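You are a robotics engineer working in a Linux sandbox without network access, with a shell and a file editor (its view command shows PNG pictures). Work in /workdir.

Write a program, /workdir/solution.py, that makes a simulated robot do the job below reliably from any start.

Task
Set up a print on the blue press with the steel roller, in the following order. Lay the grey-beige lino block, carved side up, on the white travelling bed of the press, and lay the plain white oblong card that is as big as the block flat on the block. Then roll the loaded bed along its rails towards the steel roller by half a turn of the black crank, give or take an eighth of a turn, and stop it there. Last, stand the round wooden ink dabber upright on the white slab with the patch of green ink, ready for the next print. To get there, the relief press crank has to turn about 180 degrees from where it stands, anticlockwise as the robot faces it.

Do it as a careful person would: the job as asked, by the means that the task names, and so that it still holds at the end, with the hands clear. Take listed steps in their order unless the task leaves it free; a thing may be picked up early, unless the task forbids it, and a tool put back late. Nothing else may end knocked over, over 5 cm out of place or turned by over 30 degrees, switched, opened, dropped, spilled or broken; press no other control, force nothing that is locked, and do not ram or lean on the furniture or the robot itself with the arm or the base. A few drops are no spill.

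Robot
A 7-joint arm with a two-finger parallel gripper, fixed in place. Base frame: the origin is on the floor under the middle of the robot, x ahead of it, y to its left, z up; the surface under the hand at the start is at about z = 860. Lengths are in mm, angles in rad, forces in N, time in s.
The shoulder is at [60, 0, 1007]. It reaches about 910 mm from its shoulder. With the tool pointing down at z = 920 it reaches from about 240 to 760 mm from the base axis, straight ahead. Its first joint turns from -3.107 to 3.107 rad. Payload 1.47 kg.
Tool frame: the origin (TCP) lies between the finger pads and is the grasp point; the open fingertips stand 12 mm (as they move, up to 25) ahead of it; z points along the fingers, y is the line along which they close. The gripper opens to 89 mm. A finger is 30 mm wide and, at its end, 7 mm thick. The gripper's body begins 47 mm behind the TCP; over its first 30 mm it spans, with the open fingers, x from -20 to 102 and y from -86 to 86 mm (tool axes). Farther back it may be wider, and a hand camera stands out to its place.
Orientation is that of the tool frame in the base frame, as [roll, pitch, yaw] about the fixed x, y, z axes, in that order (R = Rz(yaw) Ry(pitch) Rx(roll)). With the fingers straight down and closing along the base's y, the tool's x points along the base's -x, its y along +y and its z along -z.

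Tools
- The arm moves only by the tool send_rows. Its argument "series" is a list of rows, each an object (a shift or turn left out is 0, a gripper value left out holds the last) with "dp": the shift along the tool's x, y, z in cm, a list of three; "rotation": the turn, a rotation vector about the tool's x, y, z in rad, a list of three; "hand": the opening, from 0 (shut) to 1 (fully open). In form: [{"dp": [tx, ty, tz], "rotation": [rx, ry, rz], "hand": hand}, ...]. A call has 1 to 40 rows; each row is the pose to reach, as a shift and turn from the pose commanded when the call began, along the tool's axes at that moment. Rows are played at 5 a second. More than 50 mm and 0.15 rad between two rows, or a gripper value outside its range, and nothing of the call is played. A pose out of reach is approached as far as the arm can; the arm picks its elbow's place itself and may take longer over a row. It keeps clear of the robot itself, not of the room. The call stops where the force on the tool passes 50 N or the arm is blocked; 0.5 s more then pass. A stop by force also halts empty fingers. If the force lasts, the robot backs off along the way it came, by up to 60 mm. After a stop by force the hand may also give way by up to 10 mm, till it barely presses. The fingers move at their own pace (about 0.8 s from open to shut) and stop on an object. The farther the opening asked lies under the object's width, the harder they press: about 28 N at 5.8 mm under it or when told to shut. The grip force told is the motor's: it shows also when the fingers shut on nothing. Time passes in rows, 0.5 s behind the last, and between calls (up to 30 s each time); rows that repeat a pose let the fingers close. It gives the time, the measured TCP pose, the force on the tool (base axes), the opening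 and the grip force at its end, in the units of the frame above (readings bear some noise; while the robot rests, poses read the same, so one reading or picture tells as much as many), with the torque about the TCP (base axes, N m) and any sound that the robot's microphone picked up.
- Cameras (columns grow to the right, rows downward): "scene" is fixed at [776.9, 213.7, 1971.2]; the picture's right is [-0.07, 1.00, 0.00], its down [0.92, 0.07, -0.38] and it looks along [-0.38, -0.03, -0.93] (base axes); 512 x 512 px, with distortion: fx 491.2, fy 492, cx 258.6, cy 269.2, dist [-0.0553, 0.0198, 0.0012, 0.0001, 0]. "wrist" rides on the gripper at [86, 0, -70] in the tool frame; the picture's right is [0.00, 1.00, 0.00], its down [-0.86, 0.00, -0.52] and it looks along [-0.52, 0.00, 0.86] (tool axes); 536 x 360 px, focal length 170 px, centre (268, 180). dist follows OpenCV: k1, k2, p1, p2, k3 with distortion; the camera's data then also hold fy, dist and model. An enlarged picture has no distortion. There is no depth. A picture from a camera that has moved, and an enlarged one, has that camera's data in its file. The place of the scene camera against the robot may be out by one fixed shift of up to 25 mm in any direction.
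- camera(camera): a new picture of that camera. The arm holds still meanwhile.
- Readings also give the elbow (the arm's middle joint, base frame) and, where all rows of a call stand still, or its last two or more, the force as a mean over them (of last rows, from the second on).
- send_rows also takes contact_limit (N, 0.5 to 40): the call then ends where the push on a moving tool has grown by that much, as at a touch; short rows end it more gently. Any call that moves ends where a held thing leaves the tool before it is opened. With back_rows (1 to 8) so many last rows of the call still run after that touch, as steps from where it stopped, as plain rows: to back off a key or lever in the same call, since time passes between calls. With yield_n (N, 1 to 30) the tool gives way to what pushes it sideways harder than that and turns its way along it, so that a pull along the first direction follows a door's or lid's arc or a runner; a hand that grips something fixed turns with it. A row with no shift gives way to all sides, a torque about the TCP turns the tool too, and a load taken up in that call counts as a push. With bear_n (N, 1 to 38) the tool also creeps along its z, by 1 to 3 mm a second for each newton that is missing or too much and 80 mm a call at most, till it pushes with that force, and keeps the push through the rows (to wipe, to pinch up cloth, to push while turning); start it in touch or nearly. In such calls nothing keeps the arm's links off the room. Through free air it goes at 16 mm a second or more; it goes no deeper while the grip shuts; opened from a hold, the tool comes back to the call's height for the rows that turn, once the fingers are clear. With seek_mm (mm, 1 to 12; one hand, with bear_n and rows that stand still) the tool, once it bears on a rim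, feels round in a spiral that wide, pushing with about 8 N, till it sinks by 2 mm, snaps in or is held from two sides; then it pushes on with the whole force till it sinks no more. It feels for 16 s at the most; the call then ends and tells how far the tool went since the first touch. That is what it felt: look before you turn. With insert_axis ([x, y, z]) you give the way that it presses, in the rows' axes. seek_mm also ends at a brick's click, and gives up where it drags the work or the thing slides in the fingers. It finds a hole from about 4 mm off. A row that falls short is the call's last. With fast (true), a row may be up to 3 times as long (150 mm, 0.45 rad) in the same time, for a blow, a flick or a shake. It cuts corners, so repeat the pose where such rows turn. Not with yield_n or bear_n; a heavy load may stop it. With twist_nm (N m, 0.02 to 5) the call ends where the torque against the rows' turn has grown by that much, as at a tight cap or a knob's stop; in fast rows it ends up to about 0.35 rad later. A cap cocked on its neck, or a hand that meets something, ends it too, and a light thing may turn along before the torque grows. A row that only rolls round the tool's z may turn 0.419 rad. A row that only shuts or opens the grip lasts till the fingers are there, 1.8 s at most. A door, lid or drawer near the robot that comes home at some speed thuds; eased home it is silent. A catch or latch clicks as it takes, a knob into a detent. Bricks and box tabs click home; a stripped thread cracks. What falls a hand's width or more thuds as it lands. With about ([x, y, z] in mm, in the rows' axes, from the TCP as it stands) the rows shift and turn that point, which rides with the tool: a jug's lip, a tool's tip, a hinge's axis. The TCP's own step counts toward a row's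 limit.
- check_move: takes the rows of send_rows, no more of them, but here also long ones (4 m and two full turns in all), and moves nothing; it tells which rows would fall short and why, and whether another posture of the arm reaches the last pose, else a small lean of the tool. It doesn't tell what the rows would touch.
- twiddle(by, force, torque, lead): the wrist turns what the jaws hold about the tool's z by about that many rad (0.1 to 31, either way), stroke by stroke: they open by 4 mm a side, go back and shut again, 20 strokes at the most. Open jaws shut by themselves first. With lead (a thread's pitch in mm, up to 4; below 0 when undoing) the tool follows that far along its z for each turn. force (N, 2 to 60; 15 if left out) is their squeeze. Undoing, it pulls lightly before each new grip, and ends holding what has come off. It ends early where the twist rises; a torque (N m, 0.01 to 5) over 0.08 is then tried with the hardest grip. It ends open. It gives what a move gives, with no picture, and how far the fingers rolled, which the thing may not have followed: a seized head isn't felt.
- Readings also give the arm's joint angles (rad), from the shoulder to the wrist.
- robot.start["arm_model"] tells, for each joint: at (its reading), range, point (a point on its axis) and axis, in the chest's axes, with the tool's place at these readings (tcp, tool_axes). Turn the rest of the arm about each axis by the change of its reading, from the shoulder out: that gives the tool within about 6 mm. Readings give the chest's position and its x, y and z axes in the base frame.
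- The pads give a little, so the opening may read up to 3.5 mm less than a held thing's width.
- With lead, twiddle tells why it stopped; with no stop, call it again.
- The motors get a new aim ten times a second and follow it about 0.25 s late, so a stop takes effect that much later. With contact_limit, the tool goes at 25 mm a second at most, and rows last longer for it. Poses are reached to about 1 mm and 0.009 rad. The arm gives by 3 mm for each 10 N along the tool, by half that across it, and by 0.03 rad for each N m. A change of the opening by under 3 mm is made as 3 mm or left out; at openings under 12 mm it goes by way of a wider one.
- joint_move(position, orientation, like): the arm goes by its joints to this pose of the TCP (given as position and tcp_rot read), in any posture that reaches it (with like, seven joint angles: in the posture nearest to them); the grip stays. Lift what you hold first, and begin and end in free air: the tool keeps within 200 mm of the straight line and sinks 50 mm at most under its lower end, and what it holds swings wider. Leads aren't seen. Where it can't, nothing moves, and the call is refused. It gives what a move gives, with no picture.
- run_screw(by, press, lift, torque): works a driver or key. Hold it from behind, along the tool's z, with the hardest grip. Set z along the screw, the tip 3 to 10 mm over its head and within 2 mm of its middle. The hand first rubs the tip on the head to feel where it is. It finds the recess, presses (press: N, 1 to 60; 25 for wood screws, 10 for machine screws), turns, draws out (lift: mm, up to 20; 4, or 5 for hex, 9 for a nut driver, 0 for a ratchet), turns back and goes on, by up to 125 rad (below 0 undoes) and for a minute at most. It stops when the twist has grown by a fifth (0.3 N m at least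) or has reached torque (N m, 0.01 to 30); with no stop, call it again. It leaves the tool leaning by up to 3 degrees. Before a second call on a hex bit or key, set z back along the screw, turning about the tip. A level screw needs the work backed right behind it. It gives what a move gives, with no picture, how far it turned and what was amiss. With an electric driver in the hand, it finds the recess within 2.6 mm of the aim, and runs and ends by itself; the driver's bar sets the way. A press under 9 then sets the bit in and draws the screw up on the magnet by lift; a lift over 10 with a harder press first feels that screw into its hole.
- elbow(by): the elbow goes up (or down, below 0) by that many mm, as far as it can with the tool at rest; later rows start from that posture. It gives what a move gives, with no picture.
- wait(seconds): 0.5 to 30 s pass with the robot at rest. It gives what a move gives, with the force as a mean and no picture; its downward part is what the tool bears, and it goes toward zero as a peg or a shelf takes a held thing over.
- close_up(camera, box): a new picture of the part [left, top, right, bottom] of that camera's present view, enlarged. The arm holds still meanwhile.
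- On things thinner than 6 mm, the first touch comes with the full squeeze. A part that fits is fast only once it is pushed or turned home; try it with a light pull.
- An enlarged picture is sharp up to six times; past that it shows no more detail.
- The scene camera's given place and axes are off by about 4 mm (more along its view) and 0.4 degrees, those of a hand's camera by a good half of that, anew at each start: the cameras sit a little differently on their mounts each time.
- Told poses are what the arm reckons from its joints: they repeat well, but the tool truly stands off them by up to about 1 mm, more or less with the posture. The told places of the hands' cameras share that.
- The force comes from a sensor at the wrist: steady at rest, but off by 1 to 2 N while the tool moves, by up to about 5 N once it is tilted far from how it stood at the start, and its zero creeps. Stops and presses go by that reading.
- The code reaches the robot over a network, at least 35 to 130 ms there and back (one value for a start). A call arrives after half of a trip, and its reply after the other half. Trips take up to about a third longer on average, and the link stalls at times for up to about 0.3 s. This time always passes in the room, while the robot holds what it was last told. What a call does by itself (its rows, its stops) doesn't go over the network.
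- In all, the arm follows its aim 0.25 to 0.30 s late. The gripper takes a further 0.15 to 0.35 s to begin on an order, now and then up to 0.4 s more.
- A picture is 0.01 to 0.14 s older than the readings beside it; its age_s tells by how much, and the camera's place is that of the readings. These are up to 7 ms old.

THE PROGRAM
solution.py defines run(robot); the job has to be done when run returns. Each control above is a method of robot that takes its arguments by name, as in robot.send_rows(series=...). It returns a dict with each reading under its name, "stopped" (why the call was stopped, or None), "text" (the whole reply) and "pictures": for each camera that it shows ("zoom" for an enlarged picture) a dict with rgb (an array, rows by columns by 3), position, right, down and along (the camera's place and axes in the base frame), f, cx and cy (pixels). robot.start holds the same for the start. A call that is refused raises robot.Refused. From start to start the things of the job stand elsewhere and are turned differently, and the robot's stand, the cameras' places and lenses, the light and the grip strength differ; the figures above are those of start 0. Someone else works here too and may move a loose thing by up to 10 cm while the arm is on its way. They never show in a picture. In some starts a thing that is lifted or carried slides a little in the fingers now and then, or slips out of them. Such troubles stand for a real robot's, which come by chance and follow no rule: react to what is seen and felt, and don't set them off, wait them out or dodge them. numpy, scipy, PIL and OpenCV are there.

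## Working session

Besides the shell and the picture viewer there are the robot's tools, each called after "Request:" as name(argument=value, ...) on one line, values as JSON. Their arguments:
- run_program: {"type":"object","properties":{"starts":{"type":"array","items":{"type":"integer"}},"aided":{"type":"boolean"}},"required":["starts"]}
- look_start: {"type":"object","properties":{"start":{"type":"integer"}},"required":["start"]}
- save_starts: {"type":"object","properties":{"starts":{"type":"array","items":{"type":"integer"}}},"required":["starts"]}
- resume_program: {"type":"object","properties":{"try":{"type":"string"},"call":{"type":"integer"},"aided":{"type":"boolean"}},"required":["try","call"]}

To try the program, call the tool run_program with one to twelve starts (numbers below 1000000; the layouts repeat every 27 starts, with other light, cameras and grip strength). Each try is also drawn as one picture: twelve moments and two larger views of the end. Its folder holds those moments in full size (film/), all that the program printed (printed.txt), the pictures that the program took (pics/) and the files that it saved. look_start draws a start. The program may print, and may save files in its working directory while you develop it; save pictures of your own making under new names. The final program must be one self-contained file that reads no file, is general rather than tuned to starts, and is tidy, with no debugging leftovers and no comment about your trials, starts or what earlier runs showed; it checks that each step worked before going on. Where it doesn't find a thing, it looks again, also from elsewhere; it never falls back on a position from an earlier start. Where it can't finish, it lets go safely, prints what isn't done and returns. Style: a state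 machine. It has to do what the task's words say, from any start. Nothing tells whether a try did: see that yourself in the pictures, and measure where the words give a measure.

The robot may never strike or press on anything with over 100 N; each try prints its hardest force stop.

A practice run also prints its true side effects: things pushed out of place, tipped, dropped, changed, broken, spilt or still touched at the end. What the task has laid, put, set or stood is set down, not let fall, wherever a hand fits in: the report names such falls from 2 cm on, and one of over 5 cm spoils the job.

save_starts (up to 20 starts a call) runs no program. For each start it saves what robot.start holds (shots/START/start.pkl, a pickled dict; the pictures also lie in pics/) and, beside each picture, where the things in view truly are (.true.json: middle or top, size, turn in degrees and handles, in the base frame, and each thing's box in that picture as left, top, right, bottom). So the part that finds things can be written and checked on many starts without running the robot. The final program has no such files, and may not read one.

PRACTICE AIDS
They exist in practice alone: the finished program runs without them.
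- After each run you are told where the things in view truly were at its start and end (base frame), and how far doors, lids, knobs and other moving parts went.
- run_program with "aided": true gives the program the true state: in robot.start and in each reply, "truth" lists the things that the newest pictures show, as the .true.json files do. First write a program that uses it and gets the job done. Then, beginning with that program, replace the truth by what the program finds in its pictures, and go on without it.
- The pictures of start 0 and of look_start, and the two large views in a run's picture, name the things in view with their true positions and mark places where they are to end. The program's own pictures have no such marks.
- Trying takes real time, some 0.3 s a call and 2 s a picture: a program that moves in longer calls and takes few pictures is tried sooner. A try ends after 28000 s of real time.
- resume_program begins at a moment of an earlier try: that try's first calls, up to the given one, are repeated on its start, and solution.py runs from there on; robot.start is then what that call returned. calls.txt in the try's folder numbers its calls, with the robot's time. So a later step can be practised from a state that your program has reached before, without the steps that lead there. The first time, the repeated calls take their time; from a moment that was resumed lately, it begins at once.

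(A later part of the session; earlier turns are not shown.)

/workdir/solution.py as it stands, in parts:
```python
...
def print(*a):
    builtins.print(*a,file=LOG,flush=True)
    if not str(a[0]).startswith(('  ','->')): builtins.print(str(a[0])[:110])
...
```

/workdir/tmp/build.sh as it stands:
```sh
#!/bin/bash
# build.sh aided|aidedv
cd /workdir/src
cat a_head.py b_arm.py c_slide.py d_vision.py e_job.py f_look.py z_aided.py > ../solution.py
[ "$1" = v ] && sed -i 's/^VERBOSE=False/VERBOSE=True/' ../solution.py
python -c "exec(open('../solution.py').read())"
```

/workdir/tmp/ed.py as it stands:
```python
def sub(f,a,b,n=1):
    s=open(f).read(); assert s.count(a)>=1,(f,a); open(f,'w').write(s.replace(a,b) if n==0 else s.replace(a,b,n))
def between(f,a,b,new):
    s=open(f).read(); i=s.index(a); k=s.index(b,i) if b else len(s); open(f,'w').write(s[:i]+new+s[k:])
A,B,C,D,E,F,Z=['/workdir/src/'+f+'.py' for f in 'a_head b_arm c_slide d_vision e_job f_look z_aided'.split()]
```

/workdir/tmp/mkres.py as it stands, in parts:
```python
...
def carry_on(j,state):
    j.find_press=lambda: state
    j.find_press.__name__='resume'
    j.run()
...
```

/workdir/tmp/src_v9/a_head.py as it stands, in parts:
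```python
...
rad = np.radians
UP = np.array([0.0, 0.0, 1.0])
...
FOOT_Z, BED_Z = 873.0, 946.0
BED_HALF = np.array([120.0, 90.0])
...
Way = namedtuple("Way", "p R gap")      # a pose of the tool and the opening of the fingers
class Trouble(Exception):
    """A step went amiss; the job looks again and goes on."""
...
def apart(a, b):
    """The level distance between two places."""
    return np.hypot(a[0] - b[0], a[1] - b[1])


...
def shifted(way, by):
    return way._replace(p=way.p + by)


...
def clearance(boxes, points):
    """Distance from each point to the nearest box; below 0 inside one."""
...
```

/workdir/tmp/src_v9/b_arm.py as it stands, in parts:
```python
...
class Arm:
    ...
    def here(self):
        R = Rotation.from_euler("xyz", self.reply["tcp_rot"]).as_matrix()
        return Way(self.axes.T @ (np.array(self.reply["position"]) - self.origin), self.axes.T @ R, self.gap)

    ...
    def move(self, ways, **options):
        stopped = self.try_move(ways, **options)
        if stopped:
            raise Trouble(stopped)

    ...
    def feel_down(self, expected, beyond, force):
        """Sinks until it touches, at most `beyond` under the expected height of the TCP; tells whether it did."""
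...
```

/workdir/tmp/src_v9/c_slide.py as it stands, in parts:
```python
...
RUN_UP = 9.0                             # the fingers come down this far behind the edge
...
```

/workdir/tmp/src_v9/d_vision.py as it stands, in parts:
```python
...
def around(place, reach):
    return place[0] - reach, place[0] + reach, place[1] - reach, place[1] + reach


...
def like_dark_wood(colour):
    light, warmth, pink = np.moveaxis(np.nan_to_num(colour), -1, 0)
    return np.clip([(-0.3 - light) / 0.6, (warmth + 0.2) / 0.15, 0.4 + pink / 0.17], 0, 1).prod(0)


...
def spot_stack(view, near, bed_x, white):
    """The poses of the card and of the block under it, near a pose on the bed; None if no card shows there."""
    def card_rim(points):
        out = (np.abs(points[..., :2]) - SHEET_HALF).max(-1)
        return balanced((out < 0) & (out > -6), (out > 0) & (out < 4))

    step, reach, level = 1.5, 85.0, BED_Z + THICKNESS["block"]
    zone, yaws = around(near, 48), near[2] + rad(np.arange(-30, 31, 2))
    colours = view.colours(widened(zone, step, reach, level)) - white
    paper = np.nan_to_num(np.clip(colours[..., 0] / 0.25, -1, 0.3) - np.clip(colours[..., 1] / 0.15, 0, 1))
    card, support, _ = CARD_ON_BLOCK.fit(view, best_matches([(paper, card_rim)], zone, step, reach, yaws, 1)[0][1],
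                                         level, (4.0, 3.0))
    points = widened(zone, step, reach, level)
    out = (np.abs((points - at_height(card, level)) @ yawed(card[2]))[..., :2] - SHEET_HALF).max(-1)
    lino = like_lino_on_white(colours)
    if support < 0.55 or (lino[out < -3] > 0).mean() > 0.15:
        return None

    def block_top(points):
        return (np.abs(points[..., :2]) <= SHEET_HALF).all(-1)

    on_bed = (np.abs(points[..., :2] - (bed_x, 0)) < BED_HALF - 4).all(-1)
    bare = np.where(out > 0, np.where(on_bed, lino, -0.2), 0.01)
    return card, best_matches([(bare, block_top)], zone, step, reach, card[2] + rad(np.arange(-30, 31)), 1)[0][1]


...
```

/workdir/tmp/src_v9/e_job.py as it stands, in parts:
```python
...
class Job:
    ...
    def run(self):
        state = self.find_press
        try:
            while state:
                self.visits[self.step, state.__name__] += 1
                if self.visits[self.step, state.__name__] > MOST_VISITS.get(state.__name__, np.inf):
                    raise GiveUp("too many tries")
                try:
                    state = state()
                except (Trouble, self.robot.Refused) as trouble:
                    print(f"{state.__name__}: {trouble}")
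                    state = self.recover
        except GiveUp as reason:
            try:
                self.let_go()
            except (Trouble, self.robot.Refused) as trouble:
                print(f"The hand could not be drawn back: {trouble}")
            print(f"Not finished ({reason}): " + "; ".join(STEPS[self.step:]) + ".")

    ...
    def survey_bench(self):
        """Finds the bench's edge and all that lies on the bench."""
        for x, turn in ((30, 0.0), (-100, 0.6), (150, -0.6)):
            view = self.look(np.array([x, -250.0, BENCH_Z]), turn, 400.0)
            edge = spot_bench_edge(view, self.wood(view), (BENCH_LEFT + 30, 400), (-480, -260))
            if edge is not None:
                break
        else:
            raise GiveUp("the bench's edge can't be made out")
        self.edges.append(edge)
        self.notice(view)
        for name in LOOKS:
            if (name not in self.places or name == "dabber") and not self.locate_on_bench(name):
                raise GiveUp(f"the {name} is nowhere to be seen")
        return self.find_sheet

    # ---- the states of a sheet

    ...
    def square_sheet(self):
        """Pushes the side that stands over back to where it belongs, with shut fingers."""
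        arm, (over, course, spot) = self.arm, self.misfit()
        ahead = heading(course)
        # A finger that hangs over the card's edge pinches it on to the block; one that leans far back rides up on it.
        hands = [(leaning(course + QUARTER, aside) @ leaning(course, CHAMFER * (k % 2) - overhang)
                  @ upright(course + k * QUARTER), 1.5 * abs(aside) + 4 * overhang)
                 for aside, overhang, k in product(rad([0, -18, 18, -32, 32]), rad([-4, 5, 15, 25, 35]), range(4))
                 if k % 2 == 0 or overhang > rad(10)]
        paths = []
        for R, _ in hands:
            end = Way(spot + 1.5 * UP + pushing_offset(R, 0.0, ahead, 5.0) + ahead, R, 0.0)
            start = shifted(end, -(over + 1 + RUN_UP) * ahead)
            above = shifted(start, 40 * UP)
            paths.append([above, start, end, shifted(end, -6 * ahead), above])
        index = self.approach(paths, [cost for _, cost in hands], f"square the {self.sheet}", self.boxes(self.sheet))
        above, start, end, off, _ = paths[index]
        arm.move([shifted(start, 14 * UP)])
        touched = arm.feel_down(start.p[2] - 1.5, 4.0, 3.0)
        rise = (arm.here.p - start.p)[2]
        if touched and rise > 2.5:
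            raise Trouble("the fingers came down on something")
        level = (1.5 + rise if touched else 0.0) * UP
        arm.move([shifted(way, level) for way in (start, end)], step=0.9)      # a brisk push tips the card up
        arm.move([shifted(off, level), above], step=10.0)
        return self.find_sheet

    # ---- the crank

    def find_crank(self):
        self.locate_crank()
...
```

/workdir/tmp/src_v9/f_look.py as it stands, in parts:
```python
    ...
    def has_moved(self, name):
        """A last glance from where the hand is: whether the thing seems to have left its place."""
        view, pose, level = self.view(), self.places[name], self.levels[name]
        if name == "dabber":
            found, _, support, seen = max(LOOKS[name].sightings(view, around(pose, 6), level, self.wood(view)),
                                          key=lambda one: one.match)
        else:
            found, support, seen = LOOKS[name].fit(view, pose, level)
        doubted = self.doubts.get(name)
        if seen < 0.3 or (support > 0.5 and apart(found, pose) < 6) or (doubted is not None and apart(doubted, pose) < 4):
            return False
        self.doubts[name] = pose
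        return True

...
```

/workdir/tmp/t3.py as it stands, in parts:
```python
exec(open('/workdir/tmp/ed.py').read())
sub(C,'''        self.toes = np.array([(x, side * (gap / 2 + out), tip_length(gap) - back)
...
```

View /workdir/tmp/o.png

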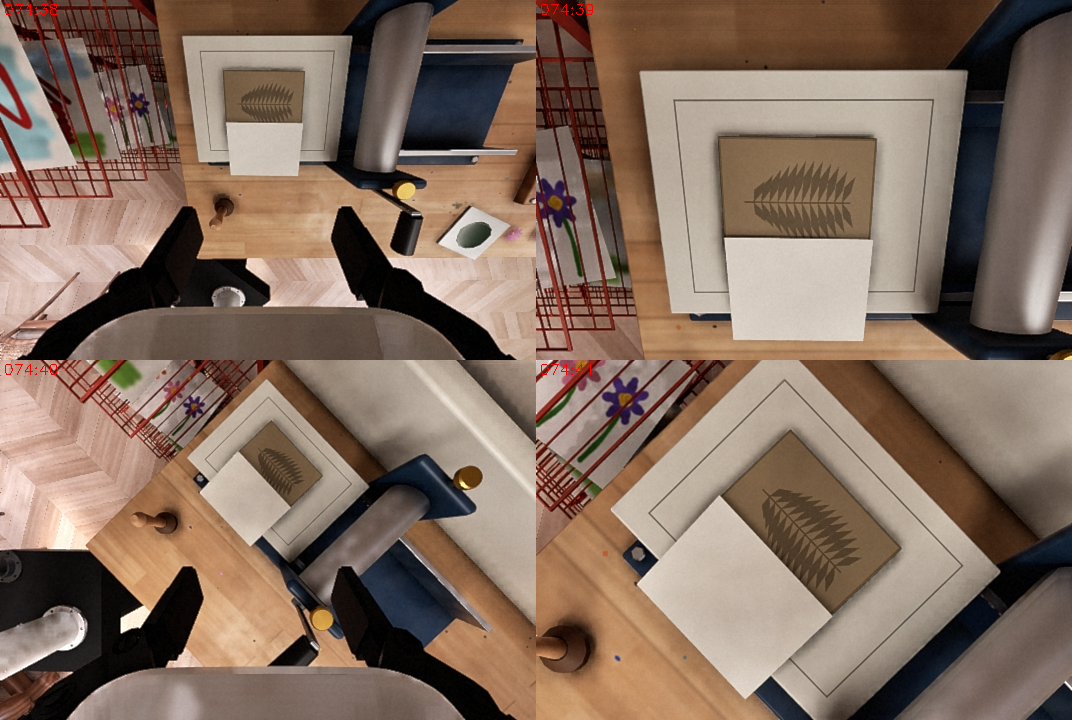

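```bash
cd /workdir; python - <<'E'
exec(open('tmp/ed.py').read())
sub(D,'''    zone, yaws = around(near, 48), near[2] + rad(np.arange(-30, 31, 2))
''','''    zone, yaws = np.add(around(near, 48), (0, 0, -42, 0)), near[2] + rad(np.arange(-30, 31, 2))
''')
between(E,'''        above, start, end, off, _ = paths[index]
''','''        return self.find_sheet

    # ---- the crank''','''        above, start, end, off, _ = paths[index]
        arm.move([shifted(start, 14 * UP)])
        in_front = -BED_HALF[1] - (spot - (over + RUN_UP) * ahead)[1]
        if in_front > RUN_UP:           # a card that hangs over the bed's front is taken from lower down
            stroke = [shifted(start, -min(in_front / 2.7, 12.0) * UP), shifted(start, in_front / ahead[1] * ahead), end]
        else:
            touched = arm.feel_down(start.p[2] - 1.5, 4.0, 3.0)
            rise = (arm.here.p - start.p)[2]
            if touched and rise > 2.5:
                raise Trouble("the fingers came down on something")
            stroke = [shifted(way, (1.5 + rise) * touched * UP) for way in (start, end)]
        arm.move(stroke, step=0.9)      # a brisk push tips the card up
        arm.move([shifted(stroke[-1], off.p - end.p), above], step=10.0)
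''')
E
grep -n "camera\|close_up" runs/057_start2074/calls.txt | tail -14; tail -3 runs/057_start2074/calls.txt
cat > tmp/p10.py <<'E'
def go(j):
    j.visits[0,'find_sheet']+=1; j.levels['block']=BED_Z; j.step=1; j.levels['card']=BED_Z+6
    j.find_crank=lambda: None
    carry_on(j,j.find_sheet)
E
python tmp/mkres.py 057_start2074 tmp/p10.py 38
```

```text
172:172 303.4 s camera
179:179 315.4 s camera
187:187 329.7 s camera
193:193 339.2 s camera
204:204 363.4 s camera
208:208 368.1 s camera
212:212 373.7 s camera
217:217 379.7 s camera
221:221 383.1 s camera
225:225 386.8 s camera
230:230 394.5 s camera
231:231 394.6 s close_up
236:236 401.0 s camera
237:237 401.0 s close_up
237 401.0 s close_up
238 402.3 s send_rows
239 404.5 s send_rows
```

```bash
cd /workdir; python - <<'E'
exec(open('tmp/ed.py').read())
sub(E,'''        if in_front > RUN_UP:           # a card that hangs over the bed's front is taken from lower down
''','''        if in_front > RUN_UP and ahead[1] > 0.5:       # what hangs over the bed's front is taken from lower down
''')
E
python tmp/mkres.py 057_start2074 tmp/p10.py 38
```

```text
(no output)
```

Request:
resume_program(try="057_start2074", call=230, aided=true)

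```text
start 2074: the program ran to its end; ended at 555 s after 68 calls; force stops 0; side effects: none; picture: runs/070_start2074/film.png
truly, at the start (base frame, mm): lino block middle [566.0, 42.0, 863.0], turned 45.0 degrees; relief press bed top top [648.0, 370.0, 946.0], turned -45.0 degrees; printing card middle [467.0, 141.0, 860.0], turned -44.0 degrees; relief press crank middle [758.0, 248.0, 984.0], turned to 0.0 degrees (shut 0.0, open 667.0); ink dabber middle [423.0, 290.0, 907.0], turned -71.0 degrees; ink slab middle [809.0, -214.0, 864.0], turned 110.0 degrees
truly, at the end (base frame, mm): lino block middle [659.0, 388.0, 949.0], turned -45.0 degrees; relief press bed top top [648.0, 370.0, 946.0], turned -45.0 degrees; printing card middle [660.0, 387.0, 953.0], turned -44.0 degrees; relief press crank middle [758.0, 248.0, 984.0], turned to 0.0 degrees (shut 0.0, open 667.0); ink dabber middle [423.0, 290.0, 907.0], turned -71.0 degrees; ink slab middle [809.0, -214.0, 864.0], turned 110.0 degrees; relief press bed middle [648.0, 370.0, 940.0], slid to 0.0 (shut 0.0, open 326.0); ink pot middle [747.0, 451.0, 1447.0], turned -27.0 degrees; ink pot middle [796.0, 399.0, 1447.0], turned -56.0 degrees; ink pot middle [846.0, 349.0, 1447.0], turned -29.0 degrees; ink pot middle [897.0, 298.0, 1447.0], turned -60.0 degrees; lino drawer middle [587.0, 238.0, 711.0], slid to 0.0 (shut 0.0, open 416.0)
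truly, parts that move: relief press crank turns from 0 (shut) to 667 (open) degrees: 0 at the start, 0 to 0 on the way, 0 at the end; relief press bed slides from 0 (shut) to 326 (open) mm: 0 at the start, 0 to 0 on the way, 0 at the end; lino drawer slides from 0 (shut) to 416 (open) mm: 0 at the start, 0 to 0 on the way, 0 at the end; tenth drying rack leaf turns from 0 (shut) to 40 (open) degrees: -0 at the start, -0 to -0 on the way, -0 at the end; ninth drying rack leaf turns from 0 (shut) to 40 (open) degrees: -0 at the start, -0 to -0 on the way, -0 at the end; eighth drying rack leaf turns from 0 (shut) to 40 (open) degrees: -0 at the start, -0 to -0 on the way, -0 at the end; seventh drying rack leaf turns from 0 (shut) to 40 (open) degrees: -0 at the start, -0 to -0 on the way, -0 at the end; card drawer slides from 0 (shut) to 416 (open) mm: 0 at the start, 0 to 0 on the way, 0 at the end
```

```bash
cd /workdir; cat runs/070_start2074/log.txt
```

```text
  bed True card [-168.   -69.4   -0.8] z952 err [0.4 1.5 0.2] z943 t8 | block [-169.     3.6   -0.8] z946 err [0.1 3.1 0.2] z946 t0
-> check_sheet (step 1, t=400)
-> square_sheet (step 1, t=400)
   approach 0/80 q [ 0.4  0.2  0.1  1.7 -0.   1.2 -0.3]
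  bed True card [-167.7  -46.5    0.5] z952 err [0.7 1.7 0.5] z946 t7 | block [-169.     8.1   -1.5] z946 err [-0.6  2.6 -1.5] z946 t0
-> check_sheet (step 1, t=446)
-> square_sheet (step 1, t=446)
   approach 0/80 q [ 0.4  0.3  0.1  1.6 -0.   1.2 -0.2]
  bed True card [-167.7  -39.5    1.4] z952 err [0.6 0.3 0.5] z946 t7 | block [-169.    12.6    0.4] z946 err [0.8 2.9 0.5] z946 t0
-> check_sheet (step 1, t=485)
-> square_sheet (step 1, t=485)
   approach 0/80 q [ 0.4  0.3  0.1  1.5 -0.   1.2 -0.3]
   feel False -3.5
  bed True card [-167.7  -17.4   -0.1] z952 err [ 0.7  1.1 -0.1] z952 t0 | block [-169.    20.1    0.9] z946 err [0.1 2.6 0.9] z946 t0
-> check_sheet (step 1, t=522)
-> square_sheet (step 1, t=522)
   approach 0/80 q [ 0.5  0.4  0.1  1.4 -0.   1.3 -0.3]
   feel True -0.3
  bed True card [-167.3   21.3    1.1] z952 err [0.4 0.9 0.1] z952 t0 | block [-170.5   24.6    0.1] z946 err [-1.4  4.3  0.1] z946 t0
-> check_sheet (step 1, t=555)
-> <lambda> (step 2, t=555)
```

```bash
cd /workdir; rm -rf tmp/src_v9; cp -r src tmp/src_v9; for f in runs/*/log.txt; do grep -q DROP $f && continue; grep -H -E "^(move_dabber|turn_crank|lay_sheet|square_sheet|find_dabber|Not finished)" $f | cut -c1-130; done | awk -F: '{print $1": "$2":"$3}' | sed 's/runs\///; s/\/log.txt//' | uniq -c | tail -60; ls runs | wc -l; python -m pyflakes --version
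```

```text
      4 017_start27: lay_sheet: no way for the arm to pinch and lay the card from here
      1 017_start27: Not finished (too many tries): the card is not laid on the block; the crank is not turned by half a turn;
      1 017_start29: turn_crank: the arm fell short
      5 017_start32: lay_sheet: no way for the arm to pinch and lay the block from here
      1 017_start32: Not finished (too many tries): the block is not laid on the bed; the card is not laid on the block; the c
      1 017_start40: Not finished (too many tries): the block is not laid on the bed; the card is not laid on the block; the c
      1 017_start45: Not finished (too many tries): the block is not laid on the bed; the card is not laid on the block; the c
      1 017_start46: lay_sheet: stopped in row 22
      1 017_start46: Not finished (too many tries): the card is not laid on the block; the crank is not turned by half a turn;
      3 017_start52: lay_sheet: no way for the arm to pinch and lay the block from here
      1 017_start52: Not finished (too many tries): the block is not laid on the bed; the card is not laid on the block; the c
      1 018_start1080: Not finished (the bed doesn't follow the crank): the crank is not turned by half a turn; the dabber doe
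      1 018_start1085: Not finished (the card is nowhere to be seen): the card is not laid on the block; the crank is not turn
      1 020_start1112: lay_sheet: stopped in row 17
      1 020_start1112: turn_crank: stopped in row 26
      1 022_start1109: turn_crank: stopped in row 28
      1 022_start1113: turn_crank: stopped in row 25
      1 022_start1115: turn_crank: stopped in row 27
      1 022_start1117: turn_crank: stopped in row 24
      1 022_start1117: Not finished (too many tries): the crank is not turned by half a turn; the dabber does not stand on the
      1 022_start1121: turn_crank: stopped in row 25
      1 023_start1128: move_dabber: no way for the arm to move the dabber
      1 030_start46: lay_sheet: stopped in row 12
      1 030_start53: Not finished (too many tries): the block is not laid on the bed; the card is not laid on the block; the c
      1 035_start3024: lay_sheet: stopped in row 23
      1 035_start3031: Not finished (the block is nowhere to be seen): the block is not laid on the bed; the card is not laid 
      1 035_start3032: lay_sheet: stopped in row 24
      1 046_start2051: lay_sheet: stopped in row 23
      1 046_start2051: Not finished (too many tries): the block is not laid on the bed; the card is not laid on the block; the
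      1 048_start2026: Not finished (the block is nowhere to be seen): the block is not laid on the bed; the card is not laid 
      1 049_start2026: Not finished (too many tries): the block is not laid on the bed; the card is not laid on the block; the
      1 051_start2026: Not finished (too many tries): the block is not laid on the bed; the card is not laid on the block; the
      1 052_start2026: Not finished (too many tries): the block is not laid on the bed; the card is not laid on the block; the
      1 054_start2034: Not finished (too many tries): the block is not laid on the bed; the card is not laid on the block; the
      1 060_start5004: lay_sheet: stopped in row 22
      1 060_start5004: Not finished (too many tries): the card is not laid on the block; the crank is not turned by half a tur
      1 065_start5004: Not finished (too many tries): the card is not laid on the block; the crank is not turned by half a tur
      1 066_start5004: Not finished (too many tries): the card is not laid on the block; the crank is not turned by half a tur
      1 068_start2070: Not finished (too many tries): the card is not laid on the block; the crank is not turned by half a tur
158
python3.13: No module named pyflakes
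```

```bash
cd /workdir; cat > tmp/final.sh <<'E'
#!/bin/bash
cd /workdir/src
cat a_head.py b_arm.py c_slide.py d_vision.py e_job.py f_look.py > ../solution.py
cd ..; python - <<'P'
import ast,re,collections
s=open('solution.py').read().rstrip('\n')+'\n'; open('solution.py','w').write(s)
for i,l in enumerate(s.split('\n'),1):
    if len(l)>120 or l!=l.rstrip(): print(i,len(l),l)
t=ast.parse(s); use=collections.Counter(); defs=set()
for n in ast.walk(t):
    if isinstance(n,ast.Name): (use.update([n.id]) if isinstance(n.ctx,ast.Load) else defs.add(n.id))
    elif isinstance(n,ast.Attribute): (use.update([n.attr]) if isinstance(n.ctx,ast.Load) else defs.add(n.attr))
    elif isinstance(n,(ast.FunctionDef,ast.ClassDef)): defs.add(n.name)
    elif isinstance(n,ast.alias): defs.add(n.asname or n.name)
print('unused',[d for d in defs if not use[d]])
for f in ast.walk(t):
    if isinstance(f,ast.FunctionDef):
        ld={n.id for n in ast.walk(f) if isinstance(n,ast.Name) and isinstance(n.ctx,ast.Load)}
        st={n.id for n in ast.walk(f) if isinstance(n,ast.Name) and isinstance(n.ctx,ast.Store)}|{a.arg for a in f.args.args}
        u=st-ld-{'_','self'}
        if u: print(f.name,u)
print(len(s.split('\n')),'lines', 'triple blank' if '\n\n\n\n' in s else '')
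P
E
bash tmp/final.sh; tail -25 runs/046_start2051/log.txt | cut -c1-160
```

```text
694 121         self.fixed, self.loose = ([one for one in boxes if clearance([one], rim).min() > -7] for boxes in (fixed, loose))
1051 125             step = (like_dark_wood(inner - surface) - like_dark_wood(outer - surface) > 0.3) | ((outer - inner)[:, 0] > 0.25)
1653 121         return spots[np.argmax(np.minimum(room[-1], 140.0) - np.linalg.norm(spots - source, axis=1) / 3 - 999 * blocked)]
1675 122                 ways = [Way(p, R, gap) for p, R, gap in zip(track, [first] * 3 + [last] * 4, [60.0] + [0.0] * 5 + [60.0])]
1851 122         if seen < 0.3 or (support > 0.5 and apart(found, pose) < 6) or (doubted is not None and apart(doubted, pose) < 4):
unused ['__init__', '_']
1883 lines 
  bench True block [-265.7 -176.9  -11.6] z860 err [0.7 0.2 0.4] z860 t180 edge -378.4
-> slide_sheet (step 0, t=358)
slide_sheet: no push brings the block to the edge
   grip 89 88.9 0.0
  bench True block [-265.8 -176.7  -11.9] z860 err [0.6 0.4 0.1] z860 t180 edge -378.3
-> slide_sheet (step 0, t=365)
slide_sheet: no push brings the block to the edge
   grip 89 88.9 0.2
  bench True block [-265.3 -176.7  -11.9] z860 err [1.1 0.4 0.1] z860 t180 edge -378.3
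-> slide_sheet (step 0, t=371)
slide_sheet: no push brings the block to the edge
   grip 89 88.9 0.0
  bench True block [-265.9 -177.   -11.9] z860 err [0.5 0.1 0. ] z860 t180 edge -378.3
-> slide_sheet (step 0, t=378)
slide_sheet: no push brings the block to the edge
   grip 89 88.9 0.1
  bench True block [-265.8 -176.6  -11.9] z860 err [0.6 0.5 0. ] z860 t180 edge -378.3
-> slide_sheet (step 0, t=385)
slide_sheet: no push brings the block to the edge
   grip 89 88.9 0.2
  bench True block [-265.8 -176.8  -11.9] z860 err [0.6 0.3 0. ] z860 t180 edge -378.3
-> slide_sheet (step 0, t=392)
slide_sheet: no push brings the block to the edge
   grip 89 88.9 0.0
Not finished (too many tries): the block is not laid on the bed; the card is not laid on the block; the crank is not turned by half a turn; the dabber does not 
```

```bash
cd /workdir; python - <<'E'
exec(open('tmp/ed.py').read())
sub(C,'''        self.fixed, self.loose = ([one for one in boxes if clearance([one], rim).min() > -7] for boxes in (fixed, loose))
''','''        self.fixed, self.loose = ([one for one in boxes if clearance([one], rim).min() > -7]
                                  for boxes in (fixed, loose))
''')
sub(D,'''            step = (like_dark_wood(inner - surface) - like_dark_wood(outer - surface) > 0.3) | ((outer - inner)[:, 0] > 0.25)
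            seen = np.isfinite(inner + outer)[:, 0]
''','''            wood_ends = like_dark_wood(inner - surface) - like_dark_wood(outer - surface) > 0.3
            step, seen = wood_ends | ((outer - inner)[:, 0] > 0.25), np.isfinite(inner + outer)[:, 0]
''')
sub(E,'''        return spots[np.argmax(np.minimum(room[-1], 140.0) - np.linalg.norm(spots - source, axis=1) / 3 - 999 * blocked)]
''','''        merit = np.minimum(room[-1], 140.0) - np.linalg.norm(spots - source, axis=1) / 3
        return spots[np.where(blocked, -np.inf, merit).argmax()]
''')
sub(E,'''                ways = [Way(p, R, gap) for p, R, gap in zip(track, [first] * 3 + [last] * 4, [60.0] + [0.0] * 5 + [60.0])]
''','''                ways = [Way(*way) for way in zip(track, [first] * 3 + [last] * 4, [60.0] + [0.0] * 5 + [60.0])]
''')
sub(F,'''        doubted = self.doubts.get(name)
        if seen < 0.3 or (support > 0.5 and apart(found, pose) < 6) or (doubted is not None and apart(doubted, pose) < 4):
''','''        confirmed = name in self.doubts and apart(self.doubts[name], pose) < 4
        if seen < 0.3 or confirmed or (support > 0.5 and apart(found, pose) < 6):
''')
sub(E,'''                except (Trouble, self.robot.Refused) as trouble:
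                    print(f"{state.__name__}: {trouble}")''','''                except (Trouble, self.robot.Refused, ValueError, cv2.error) as trouble:
                    print(f"{state.__name__}: {trouble}")''')
E
bash tmp/final.sh; bash tmp/build.sh; cat tmp/rep.sh
```

```text
unused ['__init__', '_']
1885 lines 
#!/bin/bash
# rep.sh run-prefix : short digest of the logs
for d in /workdir/runs/$1*; do echo "== $(basename $d)"; grep -E "camera|crank -?[0-9]|bed (True|False)|False|MOVED|move t=|refused|^[A-Za-z]|dabber \[.*z868|approach None" $d/log.txt | grep -v "^  edge" | cut -c1-170; done
```

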